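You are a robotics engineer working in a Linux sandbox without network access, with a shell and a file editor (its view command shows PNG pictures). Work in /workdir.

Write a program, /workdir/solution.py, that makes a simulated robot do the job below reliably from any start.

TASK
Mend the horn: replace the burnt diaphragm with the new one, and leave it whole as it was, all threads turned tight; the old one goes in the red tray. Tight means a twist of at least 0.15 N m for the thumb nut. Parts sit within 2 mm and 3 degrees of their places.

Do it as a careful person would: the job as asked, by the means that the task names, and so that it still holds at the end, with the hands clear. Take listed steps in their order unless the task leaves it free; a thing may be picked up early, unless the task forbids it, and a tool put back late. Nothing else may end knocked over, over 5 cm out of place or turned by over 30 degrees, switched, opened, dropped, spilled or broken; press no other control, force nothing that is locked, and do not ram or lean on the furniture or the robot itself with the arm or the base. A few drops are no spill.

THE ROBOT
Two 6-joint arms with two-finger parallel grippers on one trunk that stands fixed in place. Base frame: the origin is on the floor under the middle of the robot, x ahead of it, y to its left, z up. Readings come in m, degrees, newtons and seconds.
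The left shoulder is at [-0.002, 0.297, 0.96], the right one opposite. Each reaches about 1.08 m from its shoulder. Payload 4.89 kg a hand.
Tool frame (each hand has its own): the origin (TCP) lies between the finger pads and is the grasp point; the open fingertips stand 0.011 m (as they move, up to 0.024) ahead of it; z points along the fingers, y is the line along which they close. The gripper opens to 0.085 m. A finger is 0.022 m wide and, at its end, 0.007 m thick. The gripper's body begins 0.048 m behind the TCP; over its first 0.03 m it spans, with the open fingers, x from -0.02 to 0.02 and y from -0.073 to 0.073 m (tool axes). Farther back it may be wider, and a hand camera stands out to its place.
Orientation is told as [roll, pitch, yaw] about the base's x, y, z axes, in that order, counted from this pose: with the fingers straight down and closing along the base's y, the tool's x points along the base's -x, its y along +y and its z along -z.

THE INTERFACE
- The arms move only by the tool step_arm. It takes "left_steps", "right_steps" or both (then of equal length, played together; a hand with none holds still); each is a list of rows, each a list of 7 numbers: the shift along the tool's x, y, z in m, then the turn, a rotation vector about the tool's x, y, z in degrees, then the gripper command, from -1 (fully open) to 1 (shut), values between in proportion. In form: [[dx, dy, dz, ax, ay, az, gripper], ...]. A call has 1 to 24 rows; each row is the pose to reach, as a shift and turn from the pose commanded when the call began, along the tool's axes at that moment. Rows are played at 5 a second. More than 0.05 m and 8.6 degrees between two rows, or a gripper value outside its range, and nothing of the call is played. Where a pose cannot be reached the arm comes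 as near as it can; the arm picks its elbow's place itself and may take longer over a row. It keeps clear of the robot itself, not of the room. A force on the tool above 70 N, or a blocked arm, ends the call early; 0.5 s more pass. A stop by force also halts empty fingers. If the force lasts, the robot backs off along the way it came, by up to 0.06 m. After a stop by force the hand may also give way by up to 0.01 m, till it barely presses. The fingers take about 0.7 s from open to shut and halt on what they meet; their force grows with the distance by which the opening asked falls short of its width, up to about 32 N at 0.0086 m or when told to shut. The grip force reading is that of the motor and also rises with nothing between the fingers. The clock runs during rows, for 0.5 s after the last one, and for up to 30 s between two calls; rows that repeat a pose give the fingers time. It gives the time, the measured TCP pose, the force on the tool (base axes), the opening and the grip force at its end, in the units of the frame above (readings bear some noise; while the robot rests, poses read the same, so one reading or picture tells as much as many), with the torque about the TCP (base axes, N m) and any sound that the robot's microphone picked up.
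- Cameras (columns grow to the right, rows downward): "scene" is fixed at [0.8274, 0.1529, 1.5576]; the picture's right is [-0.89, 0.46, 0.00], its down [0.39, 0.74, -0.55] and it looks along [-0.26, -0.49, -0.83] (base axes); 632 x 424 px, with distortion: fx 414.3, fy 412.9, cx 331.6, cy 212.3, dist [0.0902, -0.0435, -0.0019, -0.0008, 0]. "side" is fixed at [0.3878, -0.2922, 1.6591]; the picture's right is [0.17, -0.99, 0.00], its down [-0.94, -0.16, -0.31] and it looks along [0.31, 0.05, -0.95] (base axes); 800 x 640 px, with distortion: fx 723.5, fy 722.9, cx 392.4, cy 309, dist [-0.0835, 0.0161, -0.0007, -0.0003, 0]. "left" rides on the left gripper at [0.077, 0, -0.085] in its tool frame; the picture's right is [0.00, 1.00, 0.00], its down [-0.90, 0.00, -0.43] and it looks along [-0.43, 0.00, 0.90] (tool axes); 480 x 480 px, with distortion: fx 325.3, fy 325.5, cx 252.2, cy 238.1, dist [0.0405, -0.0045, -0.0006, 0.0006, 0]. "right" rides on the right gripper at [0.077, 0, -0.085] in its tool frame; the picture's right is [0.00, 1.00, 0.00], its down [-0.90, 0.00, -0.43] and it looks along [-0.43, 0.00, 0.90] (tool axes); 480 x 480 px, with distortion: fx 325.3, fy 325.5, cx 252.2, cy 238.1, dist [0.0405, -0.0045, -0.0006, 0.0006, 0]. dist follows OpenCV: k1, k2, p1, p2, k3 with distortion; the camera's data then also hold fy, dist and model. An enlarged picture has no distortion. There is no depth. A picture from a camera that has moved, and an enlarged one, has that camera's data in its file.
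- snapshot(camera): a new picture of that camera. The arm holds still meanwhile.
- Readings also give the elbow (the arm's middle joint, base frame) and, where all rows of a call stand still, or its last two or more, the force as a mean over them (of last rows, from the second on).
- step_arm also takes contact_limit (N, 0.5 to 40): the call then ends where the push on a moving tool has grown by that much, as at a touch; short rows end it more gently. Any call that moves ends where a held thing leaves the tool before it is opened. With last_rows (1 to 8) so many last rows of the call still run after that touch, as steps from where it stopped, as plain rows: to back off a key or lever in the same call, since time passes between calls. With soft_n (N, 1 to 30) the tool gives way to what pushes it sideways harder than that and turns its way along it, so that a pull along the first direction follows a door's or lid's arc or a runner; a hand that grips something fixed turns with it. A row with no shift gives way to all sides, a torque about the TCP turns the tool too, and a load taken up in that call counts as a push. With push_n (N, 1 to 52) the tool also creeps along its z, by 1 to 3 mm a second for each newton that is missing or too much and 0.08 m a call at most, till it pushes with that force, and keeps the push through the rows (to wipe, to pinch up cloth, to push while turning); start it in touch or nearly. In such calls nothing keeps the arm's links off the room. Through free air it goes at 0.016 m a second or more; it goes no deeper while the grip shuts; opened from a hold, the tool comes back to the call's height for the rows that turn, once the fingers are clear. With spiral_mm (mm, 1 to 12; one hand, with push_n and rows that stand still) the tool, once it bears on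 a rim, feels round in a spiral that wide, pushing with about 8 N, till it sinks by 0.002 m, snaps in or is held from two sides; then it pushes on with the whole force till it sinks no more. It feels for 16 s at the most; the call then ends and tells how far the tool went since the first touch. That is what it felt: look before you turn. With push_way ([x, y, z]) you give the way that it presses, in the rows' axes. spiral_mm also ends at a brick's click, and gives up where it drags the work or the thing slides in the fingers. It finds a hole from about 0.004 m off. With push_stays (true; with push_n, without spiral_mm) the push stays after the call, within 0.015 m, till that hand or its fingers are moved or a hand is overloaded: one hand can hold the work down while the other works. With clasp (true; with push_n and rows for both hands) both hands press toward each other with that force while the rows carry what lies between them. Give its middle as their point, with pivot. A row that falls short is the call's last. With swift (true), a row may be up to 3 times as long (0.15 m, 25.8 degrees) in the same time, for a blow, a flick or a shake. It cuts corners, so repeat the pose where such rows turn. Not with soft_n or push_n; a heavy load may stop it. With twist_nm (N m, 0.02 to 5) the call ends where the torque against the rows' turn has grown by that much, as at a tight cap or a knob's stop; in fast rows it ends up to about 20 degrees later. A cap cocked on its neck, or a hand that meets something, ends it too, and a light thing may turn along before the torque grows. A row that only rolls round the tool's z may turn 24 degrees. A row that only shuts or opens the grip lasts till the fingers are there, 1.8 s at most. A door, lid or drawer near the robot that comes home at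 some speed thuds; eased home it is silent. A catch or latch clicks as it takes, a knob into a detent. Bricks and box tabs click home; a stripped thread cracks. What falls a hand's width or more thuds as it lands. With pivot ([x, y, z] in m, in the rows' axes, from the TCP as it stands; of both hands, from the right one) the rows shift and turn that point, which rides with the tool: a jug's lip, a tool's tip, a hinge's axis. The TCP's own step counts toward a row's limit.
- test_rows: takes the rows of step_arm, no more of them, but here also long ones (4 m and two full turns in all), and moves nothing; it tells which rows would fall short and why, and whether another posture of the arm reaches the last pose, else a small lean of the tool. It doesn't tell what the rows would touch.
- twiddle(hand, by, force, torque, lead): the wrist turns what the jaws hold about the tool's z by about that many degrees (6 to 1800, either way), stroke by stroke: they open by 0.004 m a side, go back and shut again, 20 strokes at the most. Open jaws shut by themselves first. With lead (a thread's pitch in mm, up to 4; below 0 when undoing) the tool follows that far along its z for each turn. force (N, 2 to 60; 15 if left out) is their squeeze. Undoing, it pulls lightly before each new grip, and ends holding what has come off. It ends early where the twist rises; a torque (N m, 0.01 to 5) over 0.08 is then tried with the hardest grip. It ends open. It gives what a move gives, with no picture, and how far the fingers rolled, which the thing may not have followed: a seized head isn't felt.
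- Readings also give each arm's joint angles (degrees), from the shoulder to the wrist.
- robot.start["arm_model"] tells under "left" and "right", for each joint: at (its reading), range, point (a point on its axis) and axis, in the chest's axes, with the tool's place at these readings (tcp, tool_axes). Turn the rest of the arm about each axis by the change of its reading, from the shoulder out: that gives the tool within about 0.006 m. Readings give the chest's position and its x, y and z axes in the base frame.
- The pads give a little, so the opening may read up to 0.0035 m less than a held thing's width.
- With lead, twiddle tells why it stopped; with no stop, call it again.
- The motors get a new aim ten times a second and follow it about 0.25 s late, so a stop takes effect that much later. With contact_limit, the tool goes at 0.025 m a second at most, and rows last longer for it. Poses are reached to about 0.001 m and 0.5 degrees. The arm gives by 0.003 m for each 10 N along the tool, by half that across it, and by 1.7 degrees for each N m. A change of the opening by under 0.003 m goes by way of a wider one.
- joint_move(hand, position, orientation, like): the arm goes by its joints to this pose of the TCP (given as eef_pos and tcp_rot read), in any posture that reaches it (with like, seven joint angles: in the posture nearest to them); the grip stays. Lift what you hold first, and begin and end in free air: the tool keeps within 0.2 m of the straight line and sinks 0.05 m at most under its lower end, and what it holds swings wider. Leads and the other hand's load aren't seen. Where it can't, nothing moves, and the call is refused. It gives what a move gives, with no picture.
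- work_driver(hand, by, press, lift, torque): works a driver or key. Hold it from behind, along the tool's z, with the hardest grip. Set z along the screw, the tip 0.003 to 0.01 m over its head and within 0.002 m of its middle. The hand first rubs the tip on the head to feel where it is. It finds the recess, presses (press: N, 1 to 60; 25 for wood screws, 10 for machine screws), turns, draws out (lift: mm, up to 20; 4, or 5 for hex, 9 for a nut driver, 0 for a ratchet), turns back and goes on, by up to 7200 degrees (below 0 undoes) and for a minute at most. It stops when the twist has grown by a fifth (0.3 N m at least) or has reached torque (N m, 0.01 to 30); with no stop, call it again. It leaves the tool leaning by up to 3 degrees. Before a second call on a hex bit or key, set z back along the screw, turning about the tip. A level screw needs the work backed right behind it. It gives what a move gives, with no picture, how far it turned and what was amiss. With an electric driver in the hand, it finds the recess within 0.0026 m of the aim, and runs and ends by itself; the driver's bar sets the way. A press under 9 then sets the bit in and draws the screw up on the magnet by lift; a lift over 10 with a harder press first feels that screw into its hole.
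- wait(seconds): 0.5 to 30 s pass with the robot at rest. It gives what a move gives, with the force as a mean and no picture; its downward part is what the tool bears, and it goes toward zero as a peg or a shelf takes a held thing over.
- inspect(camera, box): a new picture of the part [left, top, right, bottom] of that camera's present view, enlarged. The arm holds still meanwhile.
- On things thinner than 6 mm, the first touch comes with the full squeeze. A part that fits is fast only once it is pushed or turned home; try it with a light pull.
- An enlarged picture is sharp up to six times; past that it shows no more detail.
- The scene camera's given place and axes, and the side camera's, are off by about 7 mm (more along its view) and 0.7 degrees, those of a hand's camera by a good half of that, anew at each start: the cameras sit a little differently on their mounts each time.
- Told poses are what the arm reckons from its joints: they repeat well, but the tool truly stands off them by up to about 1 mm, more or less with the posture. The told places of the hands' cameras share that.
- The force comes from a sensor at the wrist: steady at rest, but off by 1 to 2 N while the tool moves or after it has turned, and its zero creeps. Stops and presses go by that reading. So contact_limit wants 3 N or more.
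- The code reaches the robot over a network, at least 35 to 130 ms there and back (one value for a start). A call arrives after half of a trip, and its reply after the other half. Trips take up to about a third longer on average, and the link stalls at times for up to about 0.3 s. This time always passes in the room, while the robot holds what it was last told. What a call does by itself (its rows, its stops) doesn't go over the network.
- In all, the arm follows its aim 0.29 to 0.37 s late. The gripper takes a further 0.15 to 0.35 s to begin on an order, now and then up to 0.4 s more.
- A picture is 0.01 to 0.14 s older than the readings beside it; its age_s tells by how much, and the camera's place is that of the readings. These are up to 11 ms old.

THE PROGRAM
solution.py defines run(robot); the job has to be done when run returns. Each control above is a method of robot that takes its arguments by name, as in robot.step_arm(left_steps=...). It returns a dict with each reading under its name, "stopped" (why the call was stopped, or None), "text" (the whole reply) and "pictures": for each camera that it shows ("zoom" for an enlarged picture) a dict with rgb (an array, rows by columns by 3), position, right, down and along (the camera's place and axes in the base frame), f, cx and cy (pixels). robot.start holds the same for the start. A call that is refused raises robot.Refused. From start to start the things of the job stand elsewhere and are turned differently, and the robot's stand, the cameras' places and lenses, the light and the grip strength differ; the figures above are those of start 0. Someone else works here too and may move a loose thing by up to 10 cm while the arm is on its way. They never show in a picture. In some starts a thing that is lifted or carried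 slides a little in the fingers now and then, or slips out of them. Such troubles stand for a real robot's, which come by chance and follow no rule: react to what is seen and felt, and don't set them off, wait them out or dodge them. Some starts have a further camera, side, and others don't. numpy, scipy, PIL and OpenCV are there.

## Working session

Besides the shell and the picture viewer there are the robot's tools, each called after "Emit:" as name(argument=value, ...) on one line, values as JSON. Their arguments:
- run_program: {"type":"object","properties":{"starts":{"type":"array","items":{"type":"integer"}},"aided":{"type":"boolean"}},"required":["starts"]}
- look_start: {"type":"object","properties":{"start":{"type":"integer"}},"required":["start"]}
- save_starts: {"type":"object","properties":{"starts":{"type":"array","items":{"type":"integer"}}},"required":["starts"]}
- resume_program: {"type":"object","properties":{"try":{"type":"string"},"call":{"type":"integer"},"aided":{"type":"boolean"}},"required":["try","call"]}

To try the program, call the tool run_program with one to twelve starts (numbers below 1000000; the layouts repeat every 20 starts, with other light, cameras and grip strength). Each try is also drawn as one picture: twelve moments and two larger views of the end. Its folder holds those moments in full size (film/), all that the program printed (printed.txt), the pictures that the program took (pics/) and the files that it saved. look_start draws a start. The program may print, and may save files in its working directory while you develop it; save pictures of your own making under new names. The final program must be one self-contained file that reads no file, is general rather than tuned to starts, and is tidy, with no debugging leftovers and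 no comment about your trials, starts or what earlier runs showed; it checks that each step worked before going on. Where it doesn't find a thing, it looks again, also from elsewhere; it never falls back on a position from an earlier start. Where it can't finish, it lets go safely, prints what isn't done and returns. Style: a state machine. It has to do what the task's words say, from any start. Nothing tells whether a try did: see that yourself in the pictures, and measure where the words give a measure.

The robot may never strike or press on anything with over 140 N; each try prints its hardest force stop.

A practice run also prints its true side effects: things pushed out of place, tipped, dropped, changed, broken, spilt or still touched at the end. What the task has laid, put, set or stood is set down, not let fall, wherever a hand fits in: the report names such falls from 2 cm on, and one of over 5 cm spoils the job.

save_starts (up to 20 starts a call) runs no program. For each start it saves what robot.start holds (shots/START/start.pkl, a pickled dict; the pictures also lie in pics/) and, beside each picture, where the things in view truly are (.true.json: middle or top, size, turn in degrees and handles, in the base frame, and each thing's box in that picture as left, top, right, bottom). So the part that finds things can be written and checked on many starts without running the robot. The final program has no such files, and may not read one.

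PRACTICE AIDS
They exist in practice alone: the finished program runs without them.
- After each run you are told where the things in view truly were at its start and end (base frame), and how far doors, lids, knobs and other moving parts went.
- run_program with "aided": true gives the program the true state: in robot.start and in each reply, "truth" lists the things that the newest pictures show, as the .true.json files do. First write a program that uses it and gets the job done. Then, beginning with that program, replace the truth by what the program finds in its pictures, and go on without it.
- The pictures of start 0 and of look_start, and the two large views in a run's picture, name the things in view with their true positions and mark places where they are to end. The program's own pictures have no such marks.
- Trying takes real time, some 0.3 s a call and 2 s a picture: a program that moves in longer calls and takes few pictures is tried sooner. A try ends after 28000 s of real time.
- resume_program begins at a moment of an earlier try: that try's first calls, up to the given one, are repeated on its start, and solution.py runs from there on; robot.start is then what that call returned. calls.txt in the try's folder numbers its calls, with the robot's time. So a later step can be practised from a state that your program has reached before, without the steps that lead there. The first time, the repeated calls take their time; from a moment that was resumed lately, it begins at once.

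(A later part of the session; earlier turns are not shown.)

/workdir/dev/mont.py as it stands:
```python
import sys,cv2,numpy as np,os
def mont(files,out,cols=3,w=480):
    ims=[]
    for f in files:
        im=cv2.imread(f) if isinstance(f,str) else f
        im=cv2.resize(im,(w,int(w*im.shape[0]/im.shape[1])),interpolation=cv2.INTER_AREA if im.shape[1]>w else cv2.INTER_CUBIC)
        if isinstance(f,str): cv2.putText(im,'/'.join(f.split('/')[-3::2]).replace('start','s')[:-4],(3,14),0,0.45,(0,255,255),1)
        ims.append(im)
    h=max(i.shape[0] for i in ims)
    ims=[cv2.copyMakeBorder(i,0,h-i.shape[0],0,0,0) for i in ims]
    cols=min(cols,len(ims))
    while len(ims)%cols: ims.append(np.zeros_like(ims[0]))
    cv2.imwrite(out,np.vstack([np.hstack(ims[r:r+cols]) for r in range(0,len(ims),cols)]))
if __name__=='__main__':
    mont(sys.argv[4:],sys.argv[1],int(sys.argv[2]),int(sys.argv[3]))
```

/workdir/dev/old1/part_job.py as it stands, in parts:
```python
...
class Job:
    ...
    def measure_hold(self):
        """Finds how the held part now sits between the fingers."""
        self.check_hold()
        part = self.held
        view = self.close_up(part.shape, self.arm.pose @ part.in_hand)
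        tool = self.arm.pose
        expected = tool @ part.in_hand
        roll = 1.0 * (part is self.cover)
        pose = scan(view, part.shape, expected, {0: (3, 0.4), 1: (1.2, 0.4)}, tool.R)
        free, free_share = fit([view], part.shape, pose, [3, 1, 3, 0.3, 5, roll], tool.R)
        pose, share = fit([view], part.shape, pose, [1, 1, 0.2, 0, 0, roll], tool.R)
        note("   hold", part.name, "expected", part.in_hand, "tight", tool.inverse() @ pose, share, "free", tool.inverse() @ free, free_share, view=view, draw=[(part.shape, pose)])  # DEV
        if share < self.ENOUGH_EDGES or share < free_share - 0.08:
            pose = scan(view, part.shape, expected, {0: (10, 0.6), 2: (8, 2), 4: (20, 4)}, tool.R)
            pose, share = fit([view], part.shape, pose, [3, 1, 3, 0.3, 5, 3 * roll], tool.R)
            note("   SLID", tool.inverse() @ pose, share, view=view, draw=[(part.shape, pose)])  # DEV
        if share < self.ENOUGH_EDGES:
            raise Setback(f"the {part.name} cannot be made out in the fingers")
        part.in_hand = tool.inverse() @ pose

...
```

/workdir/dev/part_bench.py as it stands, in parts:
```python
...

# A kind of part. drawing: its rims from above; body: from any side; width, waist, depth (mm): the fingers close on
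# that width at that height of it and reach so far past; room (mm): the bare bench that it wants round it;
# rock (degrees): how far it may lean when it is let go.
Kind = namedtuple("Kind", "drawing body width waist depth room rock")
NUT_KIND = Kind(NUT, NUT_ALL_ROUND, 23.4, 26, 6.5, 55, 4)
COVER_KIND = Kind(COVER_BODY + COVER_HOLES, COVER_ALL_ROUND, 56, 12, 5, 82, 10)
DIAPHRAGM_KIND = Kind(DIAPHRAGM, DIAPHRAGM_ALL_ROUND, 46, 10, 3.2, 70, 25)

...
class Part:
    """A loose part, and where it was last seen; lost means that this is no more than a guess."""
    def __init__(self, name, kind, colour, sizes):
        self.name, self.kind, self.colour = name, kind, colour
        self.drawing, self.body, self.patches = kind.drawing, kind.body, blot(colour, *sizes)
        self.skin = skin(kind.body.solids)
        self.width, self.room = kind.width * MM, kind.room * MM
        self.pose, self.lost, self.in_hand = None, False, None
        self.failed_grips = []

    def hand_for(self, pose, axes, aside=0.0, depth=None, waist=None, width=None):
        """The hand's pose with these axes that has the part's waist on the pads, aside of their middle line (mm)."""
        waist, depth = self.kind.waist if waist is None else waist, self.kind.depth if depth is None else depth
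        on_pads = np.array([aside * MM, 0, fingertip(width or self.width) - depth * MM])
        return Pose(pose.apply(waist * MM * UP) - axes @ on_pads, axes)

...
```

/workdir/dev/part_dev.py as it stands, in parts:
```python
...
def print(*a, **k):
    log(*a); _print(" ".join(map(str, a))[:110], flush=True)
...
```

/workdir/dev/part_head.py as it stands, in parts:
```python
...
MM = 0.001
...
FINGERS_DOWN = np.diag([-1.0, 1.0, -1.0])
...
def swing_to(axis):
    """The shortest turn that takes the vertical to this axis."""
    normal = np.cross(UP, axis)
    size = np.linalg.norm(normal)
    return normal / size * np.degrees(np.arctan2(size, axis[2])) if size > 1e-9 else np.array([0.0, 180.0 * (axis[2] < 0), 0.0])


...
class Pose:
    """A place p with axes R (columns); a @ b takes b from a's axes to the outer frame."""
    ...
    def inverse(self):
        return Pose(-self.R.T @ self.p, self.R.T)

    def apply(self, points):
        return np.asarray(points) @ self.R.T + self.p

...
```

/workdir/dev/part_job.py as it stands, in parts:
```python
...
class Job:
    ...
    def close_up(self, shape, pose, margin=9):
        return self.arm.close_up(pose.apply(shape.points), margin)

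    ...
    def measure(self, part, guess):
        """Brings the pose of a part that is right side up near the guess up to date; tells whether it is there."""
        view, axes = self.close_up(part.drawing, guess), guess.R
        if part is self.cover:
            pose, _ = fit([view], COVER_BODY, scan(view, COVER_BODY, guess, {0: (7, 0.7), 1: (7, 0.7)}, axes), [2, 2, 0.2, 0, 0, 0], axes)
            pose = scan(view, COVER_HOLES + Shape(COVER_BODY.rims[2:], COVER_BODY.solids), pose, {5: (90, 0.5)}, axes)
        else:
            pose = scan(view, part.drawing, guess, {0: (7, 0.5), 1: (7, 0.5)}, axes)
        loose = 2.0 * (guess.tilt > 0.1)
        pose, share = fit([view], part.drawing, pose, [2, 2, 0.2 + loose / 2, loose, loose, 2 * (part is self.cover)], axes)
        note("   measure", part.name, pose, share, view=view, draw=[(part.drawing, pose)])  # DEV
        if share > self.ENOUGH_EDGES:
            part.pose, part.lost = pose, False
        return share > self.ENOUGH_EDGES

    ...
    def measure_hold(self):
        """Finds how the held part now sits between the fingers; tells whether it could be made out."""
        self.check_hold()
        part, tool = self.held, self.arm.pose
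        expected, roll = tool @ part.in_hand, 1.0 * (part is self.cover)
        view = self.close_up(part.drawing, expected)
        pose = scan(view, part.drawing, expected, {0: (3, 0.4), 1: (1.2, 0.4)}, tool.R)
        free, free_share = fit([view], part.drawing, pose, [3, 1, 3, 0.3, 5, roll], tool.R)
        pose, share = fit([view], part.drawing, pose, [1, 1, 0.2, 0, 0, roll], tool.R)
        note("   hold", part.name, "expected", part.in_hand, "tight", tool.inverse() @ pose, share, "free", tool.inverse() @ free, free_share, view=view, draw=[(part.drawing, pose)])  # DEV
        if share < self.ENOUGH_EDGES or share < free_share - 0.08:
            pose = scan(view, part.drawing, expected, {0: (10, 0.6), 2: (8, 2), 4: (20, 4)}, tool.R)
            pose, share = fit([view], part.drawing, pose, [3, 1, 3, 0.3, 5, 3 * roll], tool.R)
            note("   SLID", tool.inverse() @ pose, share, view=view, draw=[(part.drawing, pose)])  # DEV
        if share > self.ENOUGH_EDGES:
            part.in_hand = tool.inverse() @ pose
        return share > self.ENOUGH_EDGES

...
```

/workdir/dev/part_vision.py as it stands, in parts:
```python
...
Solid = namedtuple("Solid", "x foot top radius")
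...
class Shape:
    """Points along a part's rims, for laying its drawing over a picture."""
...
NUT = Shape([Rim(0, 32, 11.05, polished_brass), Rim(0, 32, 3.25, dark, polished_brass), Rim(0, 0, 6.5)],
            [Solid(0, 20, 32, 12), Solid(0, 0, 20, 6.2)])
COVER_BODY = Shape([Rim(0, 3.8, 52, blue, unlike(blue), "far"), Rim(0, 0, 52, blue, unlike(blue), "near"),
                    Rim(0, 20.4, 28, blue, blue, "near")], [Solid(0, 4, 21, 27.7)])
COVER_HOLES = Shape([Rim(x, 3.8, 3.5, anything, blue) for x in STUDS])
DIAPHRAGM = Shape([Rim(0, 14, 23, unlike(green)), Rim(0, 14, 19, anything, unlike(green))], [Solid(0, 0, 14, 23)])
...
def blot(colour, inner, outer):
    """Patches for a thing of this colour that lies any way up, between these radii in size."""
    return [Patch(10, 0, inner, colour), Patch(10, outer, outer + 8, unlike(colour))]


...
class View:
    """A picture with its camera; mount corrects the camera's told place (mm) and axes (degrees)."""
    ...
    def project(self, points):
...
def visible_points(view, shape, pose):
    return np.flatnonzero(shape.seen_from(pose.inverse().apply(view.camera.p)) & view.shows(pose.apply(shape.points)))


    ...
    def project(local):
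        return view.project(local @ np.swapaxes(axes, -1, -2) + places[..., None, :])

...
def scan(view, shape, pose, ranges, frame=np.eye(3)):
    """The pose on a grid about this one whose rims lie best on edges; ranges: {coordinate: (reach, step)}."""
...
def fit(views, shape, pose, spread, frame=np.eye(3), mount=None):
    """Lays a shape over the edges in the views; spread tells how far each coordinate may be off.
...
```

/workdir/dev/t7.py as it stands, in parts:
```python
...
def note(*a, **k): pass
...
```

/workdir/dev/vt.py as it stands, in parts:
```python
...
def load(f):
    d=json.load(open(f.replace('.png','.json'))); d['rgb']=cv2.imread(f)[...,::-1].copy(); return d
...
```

```bash
cd /workdir; cp -r dev/part_*.py /tmp/; mkdir -p dev/old2; cp dev/part_*.py dev/old2/; grep -n "LOCATE\|LOST\|While\|SLID\|LEVEL\|SOUND" runs/018_start*/log.txt | cut -c1-230; for s in 4 8; do echo; echo START $s; grep -B6 -A16 "While" runs/018_start$s/log.txt | cut -c1-200; done
```

```text
runs/018_start1/log.txt:17:   SLID (-0.5 0.0 43.7|0.3 0.1 y-45.2) 0.95 #7
runs/018_start12/log.txt:43:   SLID (-0.1 -0.2 31.7|-0.0 -0.4 y25.1) 0.95 #18
runs/018_start12/log.txt:63:   SLID (0.1 0.3 46.1|-0.0 0.1 y-86.0) 1.00 #27
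runs/018_start18/log.txt:40:   LOCATE new diaphragm at [737. -80. 741.] 0.03 -> middle [735.7 -78.3 730.2] tilt 0 dir 0 match 2.61 #16
runs/018_start4/log.txt:57:While trying to start the first nut: stopped in row 23 (left hand): the held thing left the tool; the commanded pose is now the measured one
runs/018_start4/log.txt:60:   LOST thumb nut 1 at (559.4 386.3 877.1|0.0 0.1 y169.0) 0.00 
runs/018_start4/log.txt:61:   LOCATE thumb nut 1 at [518. 393. 804.] 0.06 -> middle [559.  370.6 802.9] tilt 2 dir 120 match 1.27 #24
runs/018_start6/log.txt:51:   SLID (0.5 -0.2 29.5|0.0 0.1 y-178.2) 0.79 #22
runs/018_start6/log.txt:64:   SLID (1.3 0.3 29.5|-0.4 5.1 y-177.5) 0.82 #24
runs/018_start6/log.txt:86:   SLID (-0.3 -0.3 29.3|0.1 -5.6 y-177.4) 0.69 #26
runs/018_start6/log.txt:90:While trying to seat the cover: the back cover does not go into its seat
runs/018_start6/log.txt:98:   SLID (-0.5 0.2 31.6|0.0 0.1 y-166.6) 0.93 #31
runs/018_start6/log.txt:121:   SLID (-0.1 -0.1 46.3|-0.0 -0.2 y-55.5) 1.00 #41
runs/018_start8/log.txt:41:While trying to seat the new diaphragm: stopped in row 8 (right hand): the held thing left the tool; the commanded pose is now the measured one
runs/018_start8/log.txt:44:   LOST new diaphragm at (732.6 -243.8 878.6|0.0 0.0 y-32.7) 0.00 
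runs/018_start8/log.txt:45:   LOCATE new diaphragm at [ 744. -227.  739.] 0.03 -> middle [ 743.1 -226.9  729.1] tilt 0 dir 0 match 2.67 #16
runs/018_start8/log.txt:81:   SLID (-0.6 -0.4 45.9|-0.0 0.1 y-78.8) 1.00 #33

START 4
   touch 0.30 xy off [-0.4 -0. ] [-0.2, 0.1, -0.3] 
   horn (517.9 393.0 719.6|-0.0 0.0 y-8.8) 0.97 0.90 #22
== 13 start the first nut t=368.9 calls=178
   grip thumb nut 1 (535.3 233.1 719.4|0.0 0.0 y132.3) cost 0.57 (535.3 233.1 763.0|0.0 0.0 y-12.7) in hand (0.0 0.0 43.5|0.0 0.0 y-145.0) 23.40 
   measure thumb nut 1 (535.0 233.3 719.5|0.0 0.0 y132.3) 1.00 #23
   grip thumb nut 1 (535.0 233.3 719.5|0.0 0.0 y132.3) cost 0.45 (535.0 233.3 763.0|0.0 0.0 y-2.5) in hand (0.0 0.0 43.5|0.0 0.0 y-134.8) 23.40 
While trying to start the first nut: stopped in row 23 (left hand): the held thing left the tool; the commanded pose is now the measured one
   REPLY stopped in row 23 (left hand): the held thing left the tool; the commanded pose is now the measured one (559.4 386.3 877.1|0.0 0.1 y169.0) 0.00 calls 191 
== 13 start the first nut t=393.7 calls=191
   LOST thumb nut 1 at (559.4 386.3 877.1|0.0 0.1 y169.0) 0.00 
   LOCATE thumb nut 1 at [518. 393. 804.] 0.06 -> middle [559.  370.6 802.9] tilt 2 dir 120 match 1.27 #24
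   grip thumb nut 1 (559.3 370.1 786.9|-1.7 -1.0 y120.0) cost 3.72 (558.5 371.4 830.4|-1.7 -1.0 y15.0) in hand (0.0 0.0 43.5|0.0 0.0 y-105.0) 23.40 
   measure thumb nut 1 (559.1 370.5 786.8|-0.1 0.2 y120.0) 1.00 #25
   grip thumb nut 1 (559.1 370.5 786.8|-0.1 0.2 y120.0) cost 0.82 (559.2 370.6 830.3|-0.1 0.2 y3.0) in hand (0.0 0.0 43.5|0.0 0.0 y-117.0) 23.40 
   horn (518.3 393.4 719.2|-0.0 -0.0 y-8.0) 0.92 0.92 #26
   stud [0.07 0.01 0.  ] 0.94 
   hold thumb nut 1 expected (0.0 0.0 43.5|0.0 0.0 y-117.0) tight (0.4 -0.5 43.5|0.0 0.0 y-117.0) 1.00 free (0.5 -0.5 43.4|0.0 0.0 y-117.0) 1.00 #27
   touch -0.30 xy off [-0.4  0.2] [-0.2, -0.2, -0.1] 
== 14 tighten the first nut t=449.4 calls=219
   nut on stud (560.1 387.4 792.0|-0.0 -0.0 y-8.0) 1.00 off seat [ 0.21 -0.22  5.59] #28
   twists [ 0.25  0.21  0.18  0.12  0.06  0.01 -0.  ] roll -136.00 [0.   0.01 0.02 0.02 0.02 0.03 0.03 0.03 0.03 0.03 0.04 0.05 0.19 0.24
 0.25] 
   nut on stud (560.0 387.6 786.7|-0.0 -0.0 y-8.0) 0.98 off seat [ 0.09 -0.01  0.29] #29

START 8
   tray (701.6 -538.0 719.4|0.0 0.0 y-75.5) 
   measure burnt diaphragm (702.2 -538.1 723.3|0.0 0.0 y-21.6) 1.00 #14
== 11 seat the new diaphragm t=297.9 calls=136
   grip new diaphragm (784.4 -148.9 719.4|0.0 0.0 y0.0) cost 0.39 (784.4 -148.9 747.9|0.0 0.0 y15.0) in hand (0.0 0.0 28.4|0.0 0.0 y15.0) 46.00 
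   measure new diaphragm (784.5 -149.0 719.4|0.0 0.0 y-0.0) 1.00 #15
   grip new diaphragm (784.5 -149.0 719.4|0.0 0.0 y-0.0) cost 0.33 (784.5 -149.0 747.9|0.0 0.0 y14.4) in hand (0.0 -0.0 28.4|0.0 0.0 y14.4) 46.00 
While trying to seat the new diaphragm: stopped in row 8 (right hand): the held thing left the tool; the commanded pose is now the measured one
   REPLY stopped in row 8 (right hand): the held thing left the tool; the commanded pose is now the measured one (732.6 -243.8 878.6|0.0 0.0 y-32.7) 0.00 calls 146 
== 11 seat the new diaphragm t=316.0 calls=146
   LOST new diaphragm at (732.6 -243.8 878.6|0.0 0.0 y-32.7) 0.00 
   LOCATE new diaphragm at [ 744. -227.  739.] 0.03 -> middle [ 743.1 -226.9  729.1] tilt 0 dir 0 match 2.67 #16
   grip new diaphragm (743.1 -226.9 719.4|0.0 0.0 y0.0) cost 0.95 (743.1 -226.9 747.9|0.0 0.0 y15.0) in hand (0.0 0.0 28.4|0.0 0.0 y15.0) 46.00 
   measure new diaphragm (743.1 -227.6 719.4|0.0 0.0 y0.0) 1.00 #17
   grip new diaphragm (743.1 -227.6 719.4|0.0 0.0 y0.0) cost 0.42 (743.1 -227.6 747.8|0.0 0.0 y9.6) in hand (0.0 0.0 28.4|0.0 0.0 y9.6) 46.00 
   horn (680.5 -313.5 719.3|-0.0 -0.0 y-75.6) 1.00 0.98 #18
   hold new diaphragm expected (0.0 0.0 28.4|0.0 0.0 y9.6) tight (0.3 -0.2 28.6|0.0 0.0 y9.6) 0.92 free (0.0 -0.2 28.8|-0.0 -0.3 y9.6) 0.92 #19
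   touch -0.10 xy off [-0.2  0.1] [0.2, -0.4, 1.0] 
   measure new diaphragm (680.4 -313.4 777.3|-0.0 -0.0 y-75.6) 1.00 #20
== 12 seat the cover t=363.8 calls=178
   grip back cover (660.2 -129.5 719.8|0.0 -0.0 y14.5) cost 0.04 (660.2 -129.5 746.6|0.0 -0.0 y14.5) in hand (0.0 0.0 26.8|0.0 0.0 y-0.0) 56.00 
   measure back cover (660.6 -129.9 719.6|0.0 -0.0 y14.5) 0.96 #21
   grip back cover (660.6 -129.9 719.6|0.0 -0.0 y14.5) cost 0.04 (660.6 -129.9 746.4|0.0 -0.0 y14.5) in hand (-0.0 0.0 26.8|0.0 0.0 y-0.0) 56.00 
   horn (680.4 -313.6 719.4|-0.0 -0.0 y-75.6) 1.00 1.00 #22
```

```bash
cd /workdir; sed -n '/== 12/,/== 13/p' runs/018_start6/log.txt | cut -c1-200; grep -h -A1 "twists" runs/01[78]_start*/log.txt | grep -v "^--" | grep -v "nut on" | cut -c1-200; grep -h "touch" runs/01[78]_start*/log.txt | awk '{print $2}' | sort -n | tr '\n' ' '
```

```text
== 12 seat the cover t=343.9 calls=159
   grip back cover (576.6 -132.6 721.2|0.0 -0.0 y-163.4) cost 0.00 (576.6 -132.6 748.0|0.0 -0.0 y16.6) in hand (0.0 0.0 26.8|0.0 0.0 y180.0) 56.00 
   measure back cover (576.6 -132.8 721.0|0.0 -0.0 y-163.3) 0.97 #19
   grip back cover (576.6 -132.8 721.0|0.0 -0.0 y-163.3) cost 0.00 (576.6 -132.8 747.8|0.0 -0.0 y16.7) in hand (0.0 0.0 26.8|0.0 0.0 y180.0) 56.00 
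   horn (664.1 -296.7 720.5|0.0 -0.0 y-92.7) 1.00 0.86 #20
   hold back cover expected (0.0 0.0 26.8|0.0 0.0 y180.0) tight (0.4 -0.3 26.8|0.0 0.0 y180.0) 0.29 free (0.6 -0.2 29.5|0.1 0.1 y-179.8) 0.79 #21
   SLID (0.5 -0.2 29.5|0.0 0.1 y-178.2) 0.79 #22
   touch 17.90 xy off [-0.1  0.1] [-1.0, 0.1, 0.1] 
   touch 17.70 xy off [0.2 0.1] [0.3, 0.3, 0.8] 
   touch 13.30 xy off [-0.3  0.7] [-0.5, 1.3, -2.3] 
   push on 12.30 
   push on 12.10 
   push on 11.70 
   touch 14.10 xy off [-0.9 -0.2] [-1.4, 1.3, -1.1] 
   push on 12.90 
   push on 12.00 
   push on 11.60 
   touch 19.40 xy off [-0.5  1.2] [-3.4, 2.0, -0.4] 
   hold back cover expected (0.5 -0.2 29.5|0.0 0.1 y-178.2) tight (0.8 0.4 29.4|0.0 0.1 y-178.8) 0.27 free (1.3 0.3 29.5|-0.3 5.1 y-177.7) 0.81 #23
   SLID (1.3 0.3 29.5|-0.4 5.1 y-177.5) 0.82 #24
   touch 12.90 xy off [ 0.6 -1.8] [0.5, -1.3, -0.7] 
   push on 11.90 
   push on 11.80 
   push on 11.60 
   touch 16.00 xy off [ 0.6 -0.2] [0.0, -1.4, 0.5] 
   push on 13.20 
   push on 13.10 
   push on 12.70 
   touch 16.10 xy off [1.4 0.5] [1.5, -1.1, 0.3] 
   push on 12.90 
   push on 12.20 
   push on 12.20 
   touch 16.20 xy off [0.4 0.4] [0.6, -0.8, 0.4] 
   push on 13.60 
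   push on 13.60 
   push on 13.40 
   touch 12.00 xy off [0.3 0.7] [0.4, -0.2, 0.5] 
   push on 10.60 
   push on 10.20 
   push on 9.70 
   hold back cover expected (1.3 0.3 29.5|-0.4 5.1 y-177.5) tight (1.1 -1.0 29.6|-0.4 5.1 y-176.8) 0.25 free (-0.3 -0.3 29.8|-0.3 -1.8 y-177.6) 0.43 #25
   SLID (-0.3 -0.3 29.3|0.1 -5.6 y-177.4) 0.69 #26
   lay back cover cost 3.91 (586.4 -469.3 750.1|1.9 5.3 y-19.3) -> (584.0 -468.7 720.8|-0.1 0.0 y158.1) 
   touch -0.30 xy off [ 0.4 -0.2] [-0.9, -0.4, 0.0] 
   measure back cover (584.6 -468.6 721.0|-0.0 -0.0 y149.7) 0.99 #27
While trying to seat the cover: the back cover does not go into its seat
   REPLY None (590.7 -470.7 795.0|1.8 5.3 y-19.4) 0.07 calls 240 
== 12 seat the cover t=473.7 calls=240
   grip back cover (584.6 -468.6 721.0|-0.0 -0.0 y149.7) cost 0.39 (584.6 -468.6 747.8|-0.0 -0.0 y-15.3) in hand (-0.0 0.0 26.8|0.0 0.0 y-165.0) 56.00 
   measure back cover (584.4 -468.4 721.0|-0.0 -0.0 y149.7) 0.97 #28
   grip back cover (584.4 -468.4 721.0|-0.0 -0.0 y149.7) cost 0.39 (584.4 -468.4 747.8|-0.0 -0.0 y-15.3) in hand (0.0 -0.0 26.8|0.0 0.0 y-165.0) 56.00 
   horn (663.2 -295.3 720.4|0.0 -0.0 y-93.4) 1.00 0.79 #29
   hold back cover expected (0.0 -0.0 26.8|0.0 0.0 y-165.0) tight (1.0 -1.3 26.9|0.0 0.0 y-165.0) 0.32 free (-0.5 0.2 31.6|0.0 0.1 y-166.5) 0.93 #30
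   SLID (-0.5 0.2 31.6|0.0 0.1 y-166.6) 0.93 #31
   touch 0.20 xy off [0.4 0.1] [-0.3, 0.0, 1.1] 
   horn (663.9 -295.3 720.6|0.0 -0.0 y-92.6) 0.93 0.97 #32
== 13 start the first nut t=501.4 calls=257
   twists [ 0.32  0.27  0.22  0.15  0.08  0.01 -0.03] roll -156.00 [0.   0.01 0.02 0.02 0.03 0.03 0.03 0.03 0.04 0.04 0.04 0.05 0.09 0.11
 0.14 0.16 0.2  0.21 0.21 0.22] 
   twists [ 0.32  0.27  0.21  0.15  0.08  0.02 -0.02] roll 132.00 [0.32 0.35] 
   twists [ 0.32  0.29  0.22  0.14  0.07  0.03 -0.01] roll -136.00 [0.   0.01 0.01 0.01 0.02 0.03 0.03 0.03 0.03 0.03 0.04 0.05 0.18 0.24
 0.26] 
   twists [-0.2  -0.17 -0.13 -0.09 -0.05 -0.02 -0.01] roll -140.00 [0.   0.01 0.01 0.01 0.02 0.02 0.02 0.02 0.02 0.03 0.03 0.08 0.2  0.21
 0.3  0.35] 
   twists [-0.19 -0.18 -0.12 -0.07 -0.04 -0.02 -0.01] roll -132.00 [0.   0.   0.   0.   0.01 0.01 0.02 0.02 0.03 0.03 0.03 0.08 0.24 0.26] 
   twists [-0.06 -0.07 -0.05 -0.03 -0.03 -0.02  0.  ] roll -154.00 [0.   0.   0.02 0.02 0.02 0.02 0.02 0.03 0.03 0.03 0.04 0.05 0.08 0.33
 0.39] 
   twists [-0.07 -0.05 -0.05 -0.04 -0.02 -0.01 -0.  ] roll -144.00 [0.   0.   0.01 0.01 0.01 0.02 0.02 0.02 0.03 0.03 0.03 0.04 0.11 0.17
 0.21 0.24 0.24] 
   twists [-0.   -0.01 -0.    0.01  0.01  0.   -0.01] roll -140.00 [0.   0.01 0.01 0.01 0.01 0.02 0.02 0.02 0.03 0.03 0.03 0.06 0.17 0.19
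 0.3  0.36] 
   twists [-0.02 -0.01 -0.02 -0.03 -0.03 -0.01 -0.01] roll -144.00 [0.   0.01 0.01 0.01 0.02 0.03 0.03 0.04 0.04 0.04 0.04 0.04 0.18 0.21
 0.22 0.24 0.32] 
   twists [-0.18 -0.15 -0.13 -0.11 -0.06 -0.01  0.  ] roll -158.00 [-0.    0.    0.    0.02  0.02  0.02  0.03  0.03  0.04  0.04  0.04  0.04
  0.05  0.06  0.06] 
   twists [-0.19 -0.17 -0.12 -0.07 -0.04 -0.02 -0.01] roll -140.00 [0.   0.   0.01 0.01 0.02 0.03 0.03 0.04 0.05 0.05 0.06 0.07 0.11 0.12
 0.32 0.34] 
   twists [-0.22 -0.19 -0.16 -0.12 -0.08 -0.04 -0.02] roll -156.00 [0.02 0.02 0.02 0.02 0.03 0.03 0.03 0.03 0.04 0.04 0.04 0.06 0.08 0.1
 0.16 0.17 0.17 0.18 0.2  0.22] 
   twists [-0.19 -0.19 -0.15 -0.11 -0.07 -0.05 -0.01] roll 132.00 [0.33 0.4 ] 
   twists [-0.22 -0.21 -0.17 -0.13 -0.07 -0.02 -0.  ] roll -144.00 [-0.    0.    0.    0.01  0.01  0.01  0.02  0.03  0.03  0.04  0.04  0.04
  0.1   0.1   0.22  0.25  0.26] 
   twists [-0.23 -0.22 -0.16 -0.1  -0.05 -0.02 -0.  ] roll -132.00 [-0.02 -0.01 -0.01 -0.   -0.    0.    0.    0.01  0.02  0.02  0.02  0.05
  0.23  0.28] 
   twists [ 0.07  0.05  0.06  0.05  0.03  0.01 -0.01] roll -140.00 [0.   0.   0.01 0.01 0.01 0.02 0.02 0.02 0.03 0.03 0.03 0.04 0.19 0.21
 0.25 0.27] 
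   twists [ 0.06  0.06  0.04  0.01 -0.01 -0.01 -0.01] roll -156.00 [0.   0.01 0.01 0.02 0.03 0.03 0.03 0.03 0.04 0.04 0.05 0.05 0.05 0.11
 0.12 0.19 0.19 0.2  0.23 0.26] 
   twists [0.31 0.27 0.21 0.15 0.09 0.04 0.01] roll -154.00 [0.   0.   0.02 0.02 0.02 0.02 0.02 0.03 0.04 0.04 0.05 0.06 0.1  0.26
 0.31] 
   twists [ 0.26  0.21  0.18  0.13  0.06  0.   -0.01] roll -156.00 [0.   0.   0.01 0.01 0.01 0.02 0.02 0.03 0.04 0.04 0.04 0.08 0.09 0.11
 0.17 0.2  0.22 0.22 0.24 0.25] 
   twists [-0.1  -0.09 -0.07 -0.05 -0.04 -0.02  0.  ] roll -152.00 [0.   0.01 0.01 0.02 0.02 0.02 0.03 0.03 0.03 0.04 0.04 0.04 0.1  0.14
 0.18 0.18 0.21 0.25 0.3 ] 
   twists [-0.12 -0.1  -0.07 -0.05 -0.04 -0.03 -0.02] roll -136.00 [0.01 0.02 0.02 0.02 0.02 0.02 0.03 0.03 0.04 0.05 0.06 0.06 0.23 0.27
 0.29] 
   twists [ 0.25  0.21  0.18  0.12  0.06  0.01 -0.  ] roll -136.00 [0.   0.01 0.02 0.02 0.02 0.03 0.03 0.03 0.03 0.03 0.04 0.05 0.19 0.24
 0.25] 
   twists [0.26 0.22 0.18 0.13 0.07 0.02 0.02] roll -152.00 [0.01 0.01 0.02 0.02 0.02 0.03 0.03 0.03 0.04 0.04 0.05 0.08 0.09 0.12
 0.18 0.19 0.19 0.26 0.3 ] 
   twists [ 0.29  0.27  0.22  0.16  0.09  0.03 -0.01] roll -148.00 [0.01 0.02 0.02 0.02 0.03 0.03 0.03 0.03 0.03 0.04 0.04 0.04 0.14 0.15
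 0.16 0.22 0.25 0.3 ] 
   twists [ 0.29  0.27  0.2   0.13  0.07  0.03 -0.  ] roll -148.00 [0.01 0.01 0.02 0.02 0.02 0.03 0.03 0.03 0.03 0.04 0.05 0.06 0.14 0.15
 0.2  0.21 0.26 0.31] 
   twists [ 0.48  0.44  0.35  0.24  0.14  0.05 -0.  ] roll -144.00 [0.01 0.01 0.01 0.01 0.01 0.01 0.01 0.02 0.03 0.03 0.03 0.03 0.14 0.14
 0.17 0.25 0.25] 
   twists [ 0.45  0.44  0.34  0.23  0.12  0.05 -0.  ] roll -144.00 [0.   0.01 0.01 0.02 0.02 0.02 0.02 0.02 0.03 0.03 0.03 0.05 0.17 0.21
 0.22 0.25 0.3 ] 
-5.00 -0.90 -0.80 -0.80 -0.70 -0.70 -0.70 -0.70 -0.60 -0.60 -0.60 -0.60 -0.60 -0.40 -0.40 -0.30 -0.30 -0.30 -0.30 -0.30 -0.30 -0.20 -0.20 -0.20 -0.20 -0.20 -0.10 -0.10 -0.10 -0.10 -0.10 -0.10 -0.00 -0.00 0.00 0.00 0.00 0.00 0.10 0.10 0.10 0.10 0.10 0.10 0.10 0.10 0.10 0.10 0.10 0.10 0.20 0.20 0.20 0.20 0.20 0.20 0.30 0.30 0.30 0.30 0.30 0.30 0.30 0.30 0.30 0.30 0.40 0.40 0.40 0.40 0.40 0.40 0.40 0.50 0.50 0.50 0.50 0.50 0.50 0.50 0.50 0.60 0.60 0.60 0.60 0.70 0.70 0.80 0.80 0.80 0.90 0.90 1.10 1.10 1.20 1.40 1.40 1.80 4.00 4.00 4.10 4.30 4.40 4.40 12.00 12.90 13.30 14.10 16.00 16.10 16.20 17.10 17.70 17.90 18.30 19.40 
```

```bash
cd /workdir; grep -B4 -A4 "touch -5.00" runs/01[78]_start*/log.txt | cut -c1-220; python3 dev/mont.py pics/m.png 2 640 runs/018_start6/ov_0{20,22,24,31}.jpg
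```

```text
runs/017_start13/log.txt-   nut on stud (764.1 -266.3 786.5|0.0 0.0 y-78.4) 0.98 off seat [-0.17  0.18  0.66] #6
runs/017_start13/log.txt-== 6 set the second nut aside t=205.3 calls=77
runs/017_start13/log.txt-   hold thumb nut 2 expected (-0.0 0.0 43.5|0.0 0.0 y-77.4) tight (-0.0 -0.1 43.6|-0.0 -0.0 y-77.4) 0.98 free (-0.4 -0.1 43.9|-0.1 -0.4 y-77.4) 0.98 #7
runs/017_start13/log.txt-   lay thumb nut 2 cost 0.00 (712.7 -455.5 762.5|0.0 0.0 y-14.3) -> (712.7 -455.6 718.9|0.0 0.0 y63.1) 
runs/017_start13/log.txt:   touch -5.00 xy off [ 0.1 -0.1] [-0.3, 0.1, -0.2] 
runs/017_start13/log.txt-   measure thumb nut 2 (713.3 -456.1 718.9|0.0 0.0 y62.9) 1.00 #8
runs/017_start13/log.txt-== 7 lift the cover t=225.1 calls=90
runs/017_start13/log.txt-   horn (772.4 -307.5 719.1|-0.0 -0.0 y-78.3) 0.95 0.84 #9
runs/017_start13/log.txt-== 8 set the cover aside t=238.6 calls=98
```

View /workdir/pics/m.png

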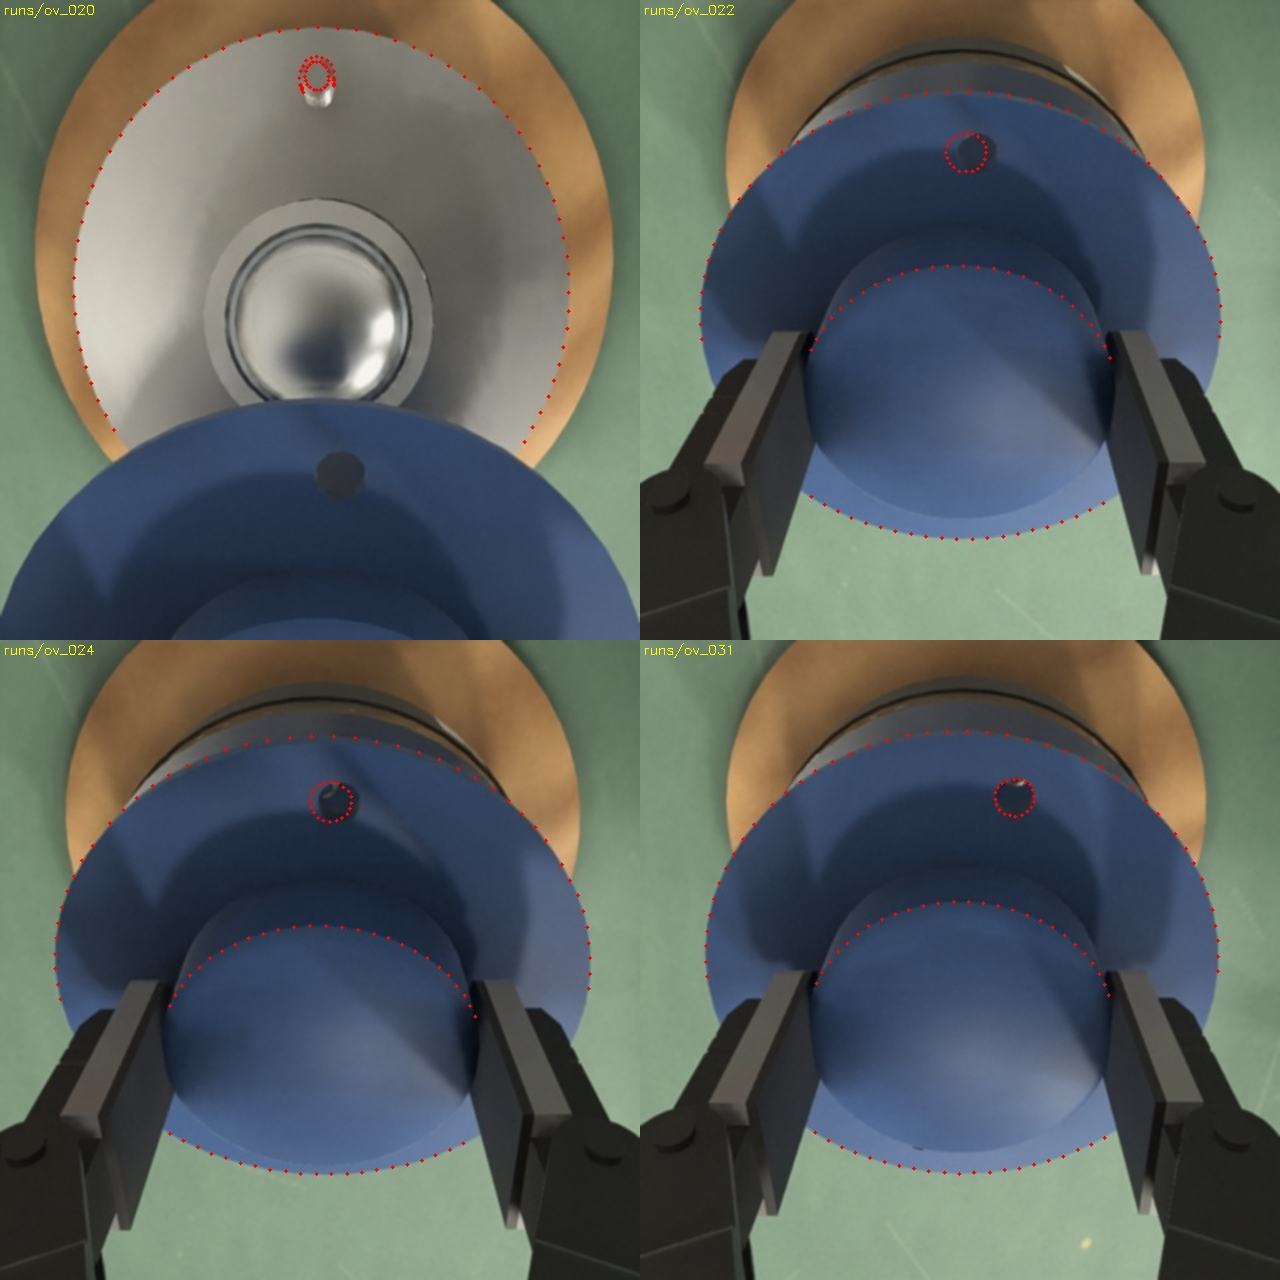

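```bash
cd /workdir; python3 - <<'EOF'
p='dev/part_job.py'; s=open(p).read()
old=s[s.index("        view, axes = self.close_up(part.drawing, guess), guess.R\n"):s.index('        note("   measure", part.name')]
new='''        view, loose = self.close_up(part.drawing, guess), 2.0 * (guess.tilt > 0.1)
        pose, share = part.lay_over(view, guess, {0: (7, 0.5), 1: (7, 0.5)}, [2, 2, 0.2 + loose / 2, loose, loose], guess.R)
'''
s=s.replace(old,new)
old=s[s.index("        expected, roll = tool @ part.in_hand"):s.index("        if share > self.ENOUGH_EDGES:\n            part.in_hand = tool.inverse() @ pose")]
new='''        expected = tool @ part.in_hand
        view = self.close_up(part.drawing, expected)
        pose, share = part.lay_over(view, expected, {0: (3, 0.4), 1: (1.2, 0.4)}, [1, 1, 0.2, 0, 0], tool.R)
        slid, slid_share = part.lay_over(view, expected, {0: (10, 0.6), 2: (8, 2), 4: (20, 4)}, [3, 1, 3, 0.3, 5], tool.R)
        note("   hold", part.name, "expected", part.in_hand, "tight", tool.inverse() @ pose, share, "free", tool.inverse() @ slid, slid_share)  # DEV
        if share < self.ENOUGH_EDGES or share < slid_share - 0.08:
            pose, share = slid, slid_share
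            note("   SLID")  # DEV
        note("      ", view=view, draw=[(part.drawing, pose)])  # DEV
'''
s=s.replace(old,new)
open(p,'w').write(s)
p='dev/part_bench.py'; s=open(p).read()
s=s.replace('''    def hand_for(self, pose''','''    def lay_over(self, view, guess, ranges, spread, frame):
        """Scans for the part's round outline and fits it, then the turn of its holes; gives the pose and the share on edges."""
        outline = self.kind.outline
        pose, share = fit([view], outline, scan(view, outline, guess, ranges, frame), [*spread, 0], frame)
        if self.kind.holes is None:
            return pose, share
        pose = scan(view, self.kind.holes + Shape(outline.rims[-1:], outline.solids), pose, {5: (90, 0.3)}, pose.R)
        return fit([view], self.drawing, pose, [*spread, 1], frame)

    def hand_for(self, pose''',1)
s=s.replace('''# A kind of part. drawing: its rims from above; body: from any side; width''','''# A kind of part. outline, holes: its rims from above; body: from any side; width''')
s=s.replace('''"drawing body width waist depth room rock")''','''"outline holes body width waist depth room rock")''')
s=s.replace("Kind(NUT, NUT_ALL","Kind(NUT, None, NUT_ALL").replace("Kind(COVER_BODY + COVER_HOLES, ","Kind(COVER_BODY, COVER_HOLES, ").replace("Kind(DIAPHRAGM, DIA","Kind(DIAPHRAGM, None, DIA")
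s=s.replace('''        self.drawing, self.body, self.patches = kind.drawing, kind.body, blot(colour, *sizes)
''','''        self.drawing = kind.outline + kind.holes if kind.holes else kind.outline
        self.body, self.patches = kind.body, blot(colour, *sizes)
''')
open(p,'w').write(s)
EOF
cat dev/crop.py dev/vt.py
cat > dev/t8.py <<'EOF'
# regression of hold / measure fits on stored views
import pickle, time, glob, sys, re
src = "".join(open(f"/workdir/dev/part_{n}.py").read() for n in ("head","vision","arm","bench"))
exec(src)
def loadview(path):
    d = pickle.load(open(path,"rb")) if isinstance(path,str) else path
    v = View.__new__(View); v.rgb = cv2.imdecode(d["jpg"], 1).astype(np.float32)
    v.camera = v.told = Pose(*d["cam"]); v.focal, v.centre, v.dist = d["focal"], d["centre"], d["dist"]
    v.tool = d["tool"] and Pose(*d["tool"]); v.opening = d["opening"]
    v.blockers, v.lookalikes = ([(Pose(p, R), [Solid(*s) for s in ss]) for p, R, ss in d.get(k, [])] for k in ("blockers", "lookalikes"))
    return v, d
def fmt(a):
    R = a.R if a.R[2, 2] > 0 else a.R @ FINGERS_DOWN
    s = swing_to(R[:, 2])
    return "(%.1f %.1f %.1f|%.1f %.1f y%.1f)" % (*(a.p / MM), s[0], s[1], Pose(a.p, R).yaw)
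cover = Part("c", COVER_KIND, blue, (36,60))
if __name__ == "__main__":
  tiles=[]
  for f in sorted(glob.glob("runs/01[78]_*/view_*.pkl")):
    v, d = loadview(f)
    if not d["what"].strip().startswith("hold back cover"): continue
    tool = v.tool; exp = Pose(*d["poses"][0])
    t=time.process_time()
    a, sa = cover.lay_over(v, exp, {0: (3, 0.4), 1: (1.2, 0.4)}, [1, 1, 0.2, 0, 0], tool.R)
    b, sb = cover.lay_over(v, exp, {0: (10, 0.6), 2: (8, 2), 4: (20, 4)}, [3, 1, 3, 0.3, 5], tool.R)
    print(f[5:], "old", fmt(tool.inverse()@exp), "tight", fmt(tool.inverse()@a), "%.2f"%sa, "free", fmt(tool.inverse()@b), "%.2f"%sb, "%.1fs"%(time.process_time()-t))
    pose = b if sa<0.6 or sa<sb-0.08 else a
    im = v.rgb[..., ::-1].astype(np.uint8).copy()
    w = visible_points(v, COVER_HOLES+Shape(COVER_BODY.rims[-1:],COVER_BODY.solids), pose); w=w[w<len(COVER_HOLES.points)]
    px = v.project(pose.apply(COVER_HOLES.points[w])); c = px[px[:,1]<px[:,1].min()+60].mean(0).astype(int)
    big = cv2.resize(im[max(c[1]-40,0):c[1]+40, c[0]-40:c[0]+40], (240,240)); big=np.clip(big.astype(float)*1.8,0,255).astype(np.uint8)
    for u in px: cv2.circle(big, tuple(((u-c+40+0.5)*3).astype(int)), 1, (0,0,255), -1)
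    tiles.append(big)
  tiles += [np.zeros_like(tiles[0])]*(-len(tiles)%6)
  cv2.imwrite("pics/m.png", np.vstack([np.hstack(tiles[i:i+6]) for i in range(0,len(tiles),6)]))
EOF
python3 dev/t8.py
```

```text
import sys,pickle,cv2,numpy as np
sys.path.insert(0,'/workdir/dev')
from vt import *
def loadview(f):
    d=pickle.load(open(f,'rb')); v=View.__new__(View)
    v.rgb=cv2.imdecode(d['jpg'],1).astype(np.float32); v.camera=v.told=Pose(*d['cam']); v.focal=d['focal']; v.centre=d['centre']; v.dist=d['dist']
    v.tool=Pose(*d['tool']) if d['tool'] else None; v.opening=d['opening']; v.blockers=[]; v.lookalikes=[]; v.what=d['what']; v.poses=[Pose(*p) for p in d['poses']]
    return v
def crop(v,shape,pose,point,half_mm=9,size=300):
    c=v.project(point); h=half_mm*float(v.scale(point)); k=size/(2*h)
    M=np.array([[k,0,-k*(c[0]-h)],[0,k,-k*(c[1]-h)]]); im=cv2.warpAffine(v.rgb[...,::-1].astype(np.uint8),M,(size,size),flags=cv2.INTER_CUBIC)
    for u in v.project(pose.apply(shape.points[visible_points(v,shape,pose)])):
        q=M@[*u,1]; cv2.circle(im,(int(round(q[0])),int(round(q[1]))),1,(0,0,255),-1)
    return im
import json, glob, pickle, time
for _p in ('head','vision'): exec(open(f'/workdir/dev/part_{_p}.py').read())
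def load(f):
    d=json.load(open(f.replace('.png','.json'))); d['rgb']=cv2.imread(f)[...,::-1].copy(); return d
def overlay(view,*pairs):
    im=view.rgb[...,::-1].astype(np.uint8).copy()
    for shape,pose in pairs:
        w=visible_points(view,shape,pose)
        for u in view.project(pose.apply(shape.points[w])): cv2.circle(im,(int(round(u[0])),int(round(u[1]))),1,(0,0,255),-1)
    return im
017_start10/view_009.pkl old (-0.5 0.1 26.7|0.0 -0.0 y179.9) tight (-0.4 0.1 26.6|0.0 -0.0 y179.9) 0.97 free (-0.5 0.1 26.8|-0.0 -0.2 y179.9) 0.97 0.2s
017_start10/view_021.pkl old (-0.0 -0.1 26.8|0.0 -0.0 y-179.9) tight (0.0 -0.1 26.7|0.0 -0.0 y-179.9) 0.89 free (-0.1 -0.1 26.8|0.2 -0.2 y-179.9) 0.92 0.2s
017_start11/view_009.pkl old (0.5 -0.1 26.6|-0.0 -0.0 y-0.0) tight (0.6 -0.1 26.5|-0.0 -0.0 y-0.0) 0.96 free (0.5 -0.1 26.7|-0.0 -0.4 y-0.0) 0.96 0.2s
017_start11/view_021.pkl old (0.4 -0.0 27.3|-0.0 0.0 y-0.2) tight (0.4 -0.0 27.4|-0.0 0.0 y-0.2) 0.96 free (0.4 -0.0 27.4|-0.1 0.0 y-0.2) 0.96 0.2s
017_start13/view_010.pkl old (-0.6 -0.2 26.6|-0.0 -0.0 y0.0) tight (-0.5 -0.1 26.5|-0.0 -0.0 y0.0) 0.98 free (-0.6 -0.2 26.7|-0.1 -0.4 y0.0) 0.98 0.2s
017_start13/view_022.pkl old (0.6 -0.3 27.1|-0.0 -0.0 y0.2) tight (0.5 -0.3 27.2|-0.0 -0.0 y0.2) 0.91 free (0.4 -0.3 27.3|-0.2 -0.2 y0.3) 0.91 0.2s
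017_start2/view_009.pkl old (0.3 -0.0 26.9|0.0 -0.0 y180.0) tight (0.3 -0.0 26.9|0.0 -0.0 y180.0) 0.98 free (0.3 -0.0 27.0|0.3 -0.1 y179.9) 0.98 0.2s
017_start2/view_023.pkl old (-0.3 -0.0 26.5|0.0 -0.0 y179.9) tight (-0.3 -0.0 26.4|0.0 -0.0 y180.0) 0.87 free (-0.3 -0.0 26.5|0.1 -0.1 y180.0) 0.88 0.2s
018_start1/view_010.pkl old (-0.1 0.0 26.9|-0.0 -0.0 y-179.9) tight (-0.1 0.0 26.9|-0.0 -0.0 y-179.9) 0.96 free (-0.2 0.0 27.0|-0.0 -0.1 y-179.9) 0.97 0.2s
018_start1/view_022.pkl old (0.9 -0.4 27.2|0.0 0.0 y179.9) tight (0.9 -0.4 27.4|0.0 0.0 y179.9) 0.87 free (0.9 -0.4 27.2|0.3 0.2 y179.9) 0.86 0.2s
018_start12/view_009.pkl old (0.7 0.1 27.6|-0.0 -0.0 y-1.9) tight (0.6 0.1 27.9|-0.0 -0.0 y-2.0) 0.98 free (0.6 0.1 27.9|-0.1 -0.0 y-2.0) 0.98 0.3s
018_start12/view_022.pkl old (0.1 -0.1 26.9|-0.0 -0.0 y0.1) tight (0.1 -0.1 26.9|-0.0 -0.0 y0.1) 0.97 free (-0.0 -0.1 27.1|-0.2 -0.3 y0.2) 0.98 0.3s
018_start17/view_009.pkl old (0.8 -0.4 26.4|-0.0 -0.0 y0.2) tight (0.8 -0.4 26.3|-0.0 -0.0 y0.2) 0.95 free (0.8 -0.4 26.3|-0.2 -0.1 y0.2) 0.96 0.3s
018_start17/view_021.pkl old (-0.1 -0.0 26.9|-0.0 0.0 y-0.2) tight (-0.1 -0.0 26.9|-0.0 0.0 y-0.2) 0.98 free (-0.1 -0.0 26.8|-0.3 0.2 y-0.2) 0.98 0.2s
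018_start18/view_009.pkl old (-0.4 -0.2 26.5|0.0 0.0 y180.0) tight (-0.4 -0.2 26.4|0.0 0.0 y180.0) 0.97 free (-0.4 -0.2 26.5|-0.0 -0.0 y180.0) 0.97 0.2s
018_start18/view_023.pkl old (0.5 -0.5 26.8|-0.0 0.0 y-179.9) tight (0.5 -0.5 26.8|-0.0 0.0 y-179.9) 0.90 free (0.5 -0.6 26.6|-0.1 0.2 y-179.9) 0.90 0.2s
018_start19/view_009.pkl old (0.4 0.6 26.8|0.0 -0.0 y180.0) tight (0.4 0.6 26.8|0.0 -0.0 y180.0) 0.96 free (0.4 0.6 26.8|-0.1 -0.0 y180.0) 0.96 0.2s
018_start19/view_021.pkl old (-0.7 -0.1 26.9|0.0 -0.0 y179.9) tight (-0.7 -0.1 26.9|0.0 -0.0 y179.9) 0.96 free (-0.8 -0.1 27.0|0.2 -0.1 y179.9) 0.94 0.2s
018_start4/view_009.pkl old (-0.2 0.4 26.9|-0.0 -0.0 y-0.2) tight (-0.2 0.4 26.9|-0.0 -0.0 y-0.2) 0.96 free (-0.3 0.4 26.9|-0.1 -0.1 y-0.2) 0.97 0.2s
018_start4/view_021.pkl old (0.7 0.5 26.9|-0.0 -0.0 y0.2) tight (0.7 0.5 27.0|-0.0 -0.0 y0.2) 0.98 free (0.6 0.5 27.0|-0.1 -0.1 y0.2) 0.98 0.2s
018_start6/view_009.pkl old (0.2 0.0 26.7|0.0 -0.0 y-179.9) tight (0.2 0.0 26.6|0.0 -0.0 y-179.9) 0.96 free (0.1 0.1 26.8|0.2 -0.2 y-180.0) 0.96 0.3s
018_start6/view_021.pkl old (0.4 -0.3 26.8|0.0 0.0 y180.0) tight (1.2 -0.2 27.1|0.0 -0.0 y-175.6) 0.39 free (0.6 -0.2 29.5|0.0 0.1 y-175.6) 0.94 0.3s
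018_start6/view_023.pkl old (0.8 0.4 29.4|0.0 0.1 y-178.8) tight (0.5 0.4 29.1|0.0 0.1 y-175.9) 0.31 free (1.3 0.3 29.5|-0.4 5.1 y-175.7) 0.95 0.3s
018_start6/view_025.pkl old (1.1 -1.0 29.6|-0.4 5.1 y-176.8) tight (1.0 -0.9 29.7|-0.4 5.1 y-169.2) 0.25 free (-0.3 -0.3 29.3|0.2 -5.6 y-169.2) 0.89 0.3s
018_start6/view_030.pkl old (1.0 -1.3 26.9|0.0 0.0 y-165.0) tight (0.2 0.4 26.9|0.0 0.0 y-167.4) 0.29 free (-0.5 0.2 31.6|0.0 0.1 y-166.6) 0.94 0.3s
018_start8/view_009.pkl old (-0.2 0.2 26.4|-0.0 -0.0 y0.4) tight (-0.1 0.2 26.3|-0.0 -0.0 y0.4) 0.96 free (-0.1 0.2 26.3|-0.3 -0.1 y0.4) 0.96 0.3s
018_start8/view_023.pkl old (1.1 -0.3 26.9|0.0 -0.0 y0.2) tight (1.1 -0.3 27.0|0.0 -0.0 y0.2) 0.98 free (1.0 -0.3 27.0|0.2 -0.2 y0.2) 0.98 0.3s
```

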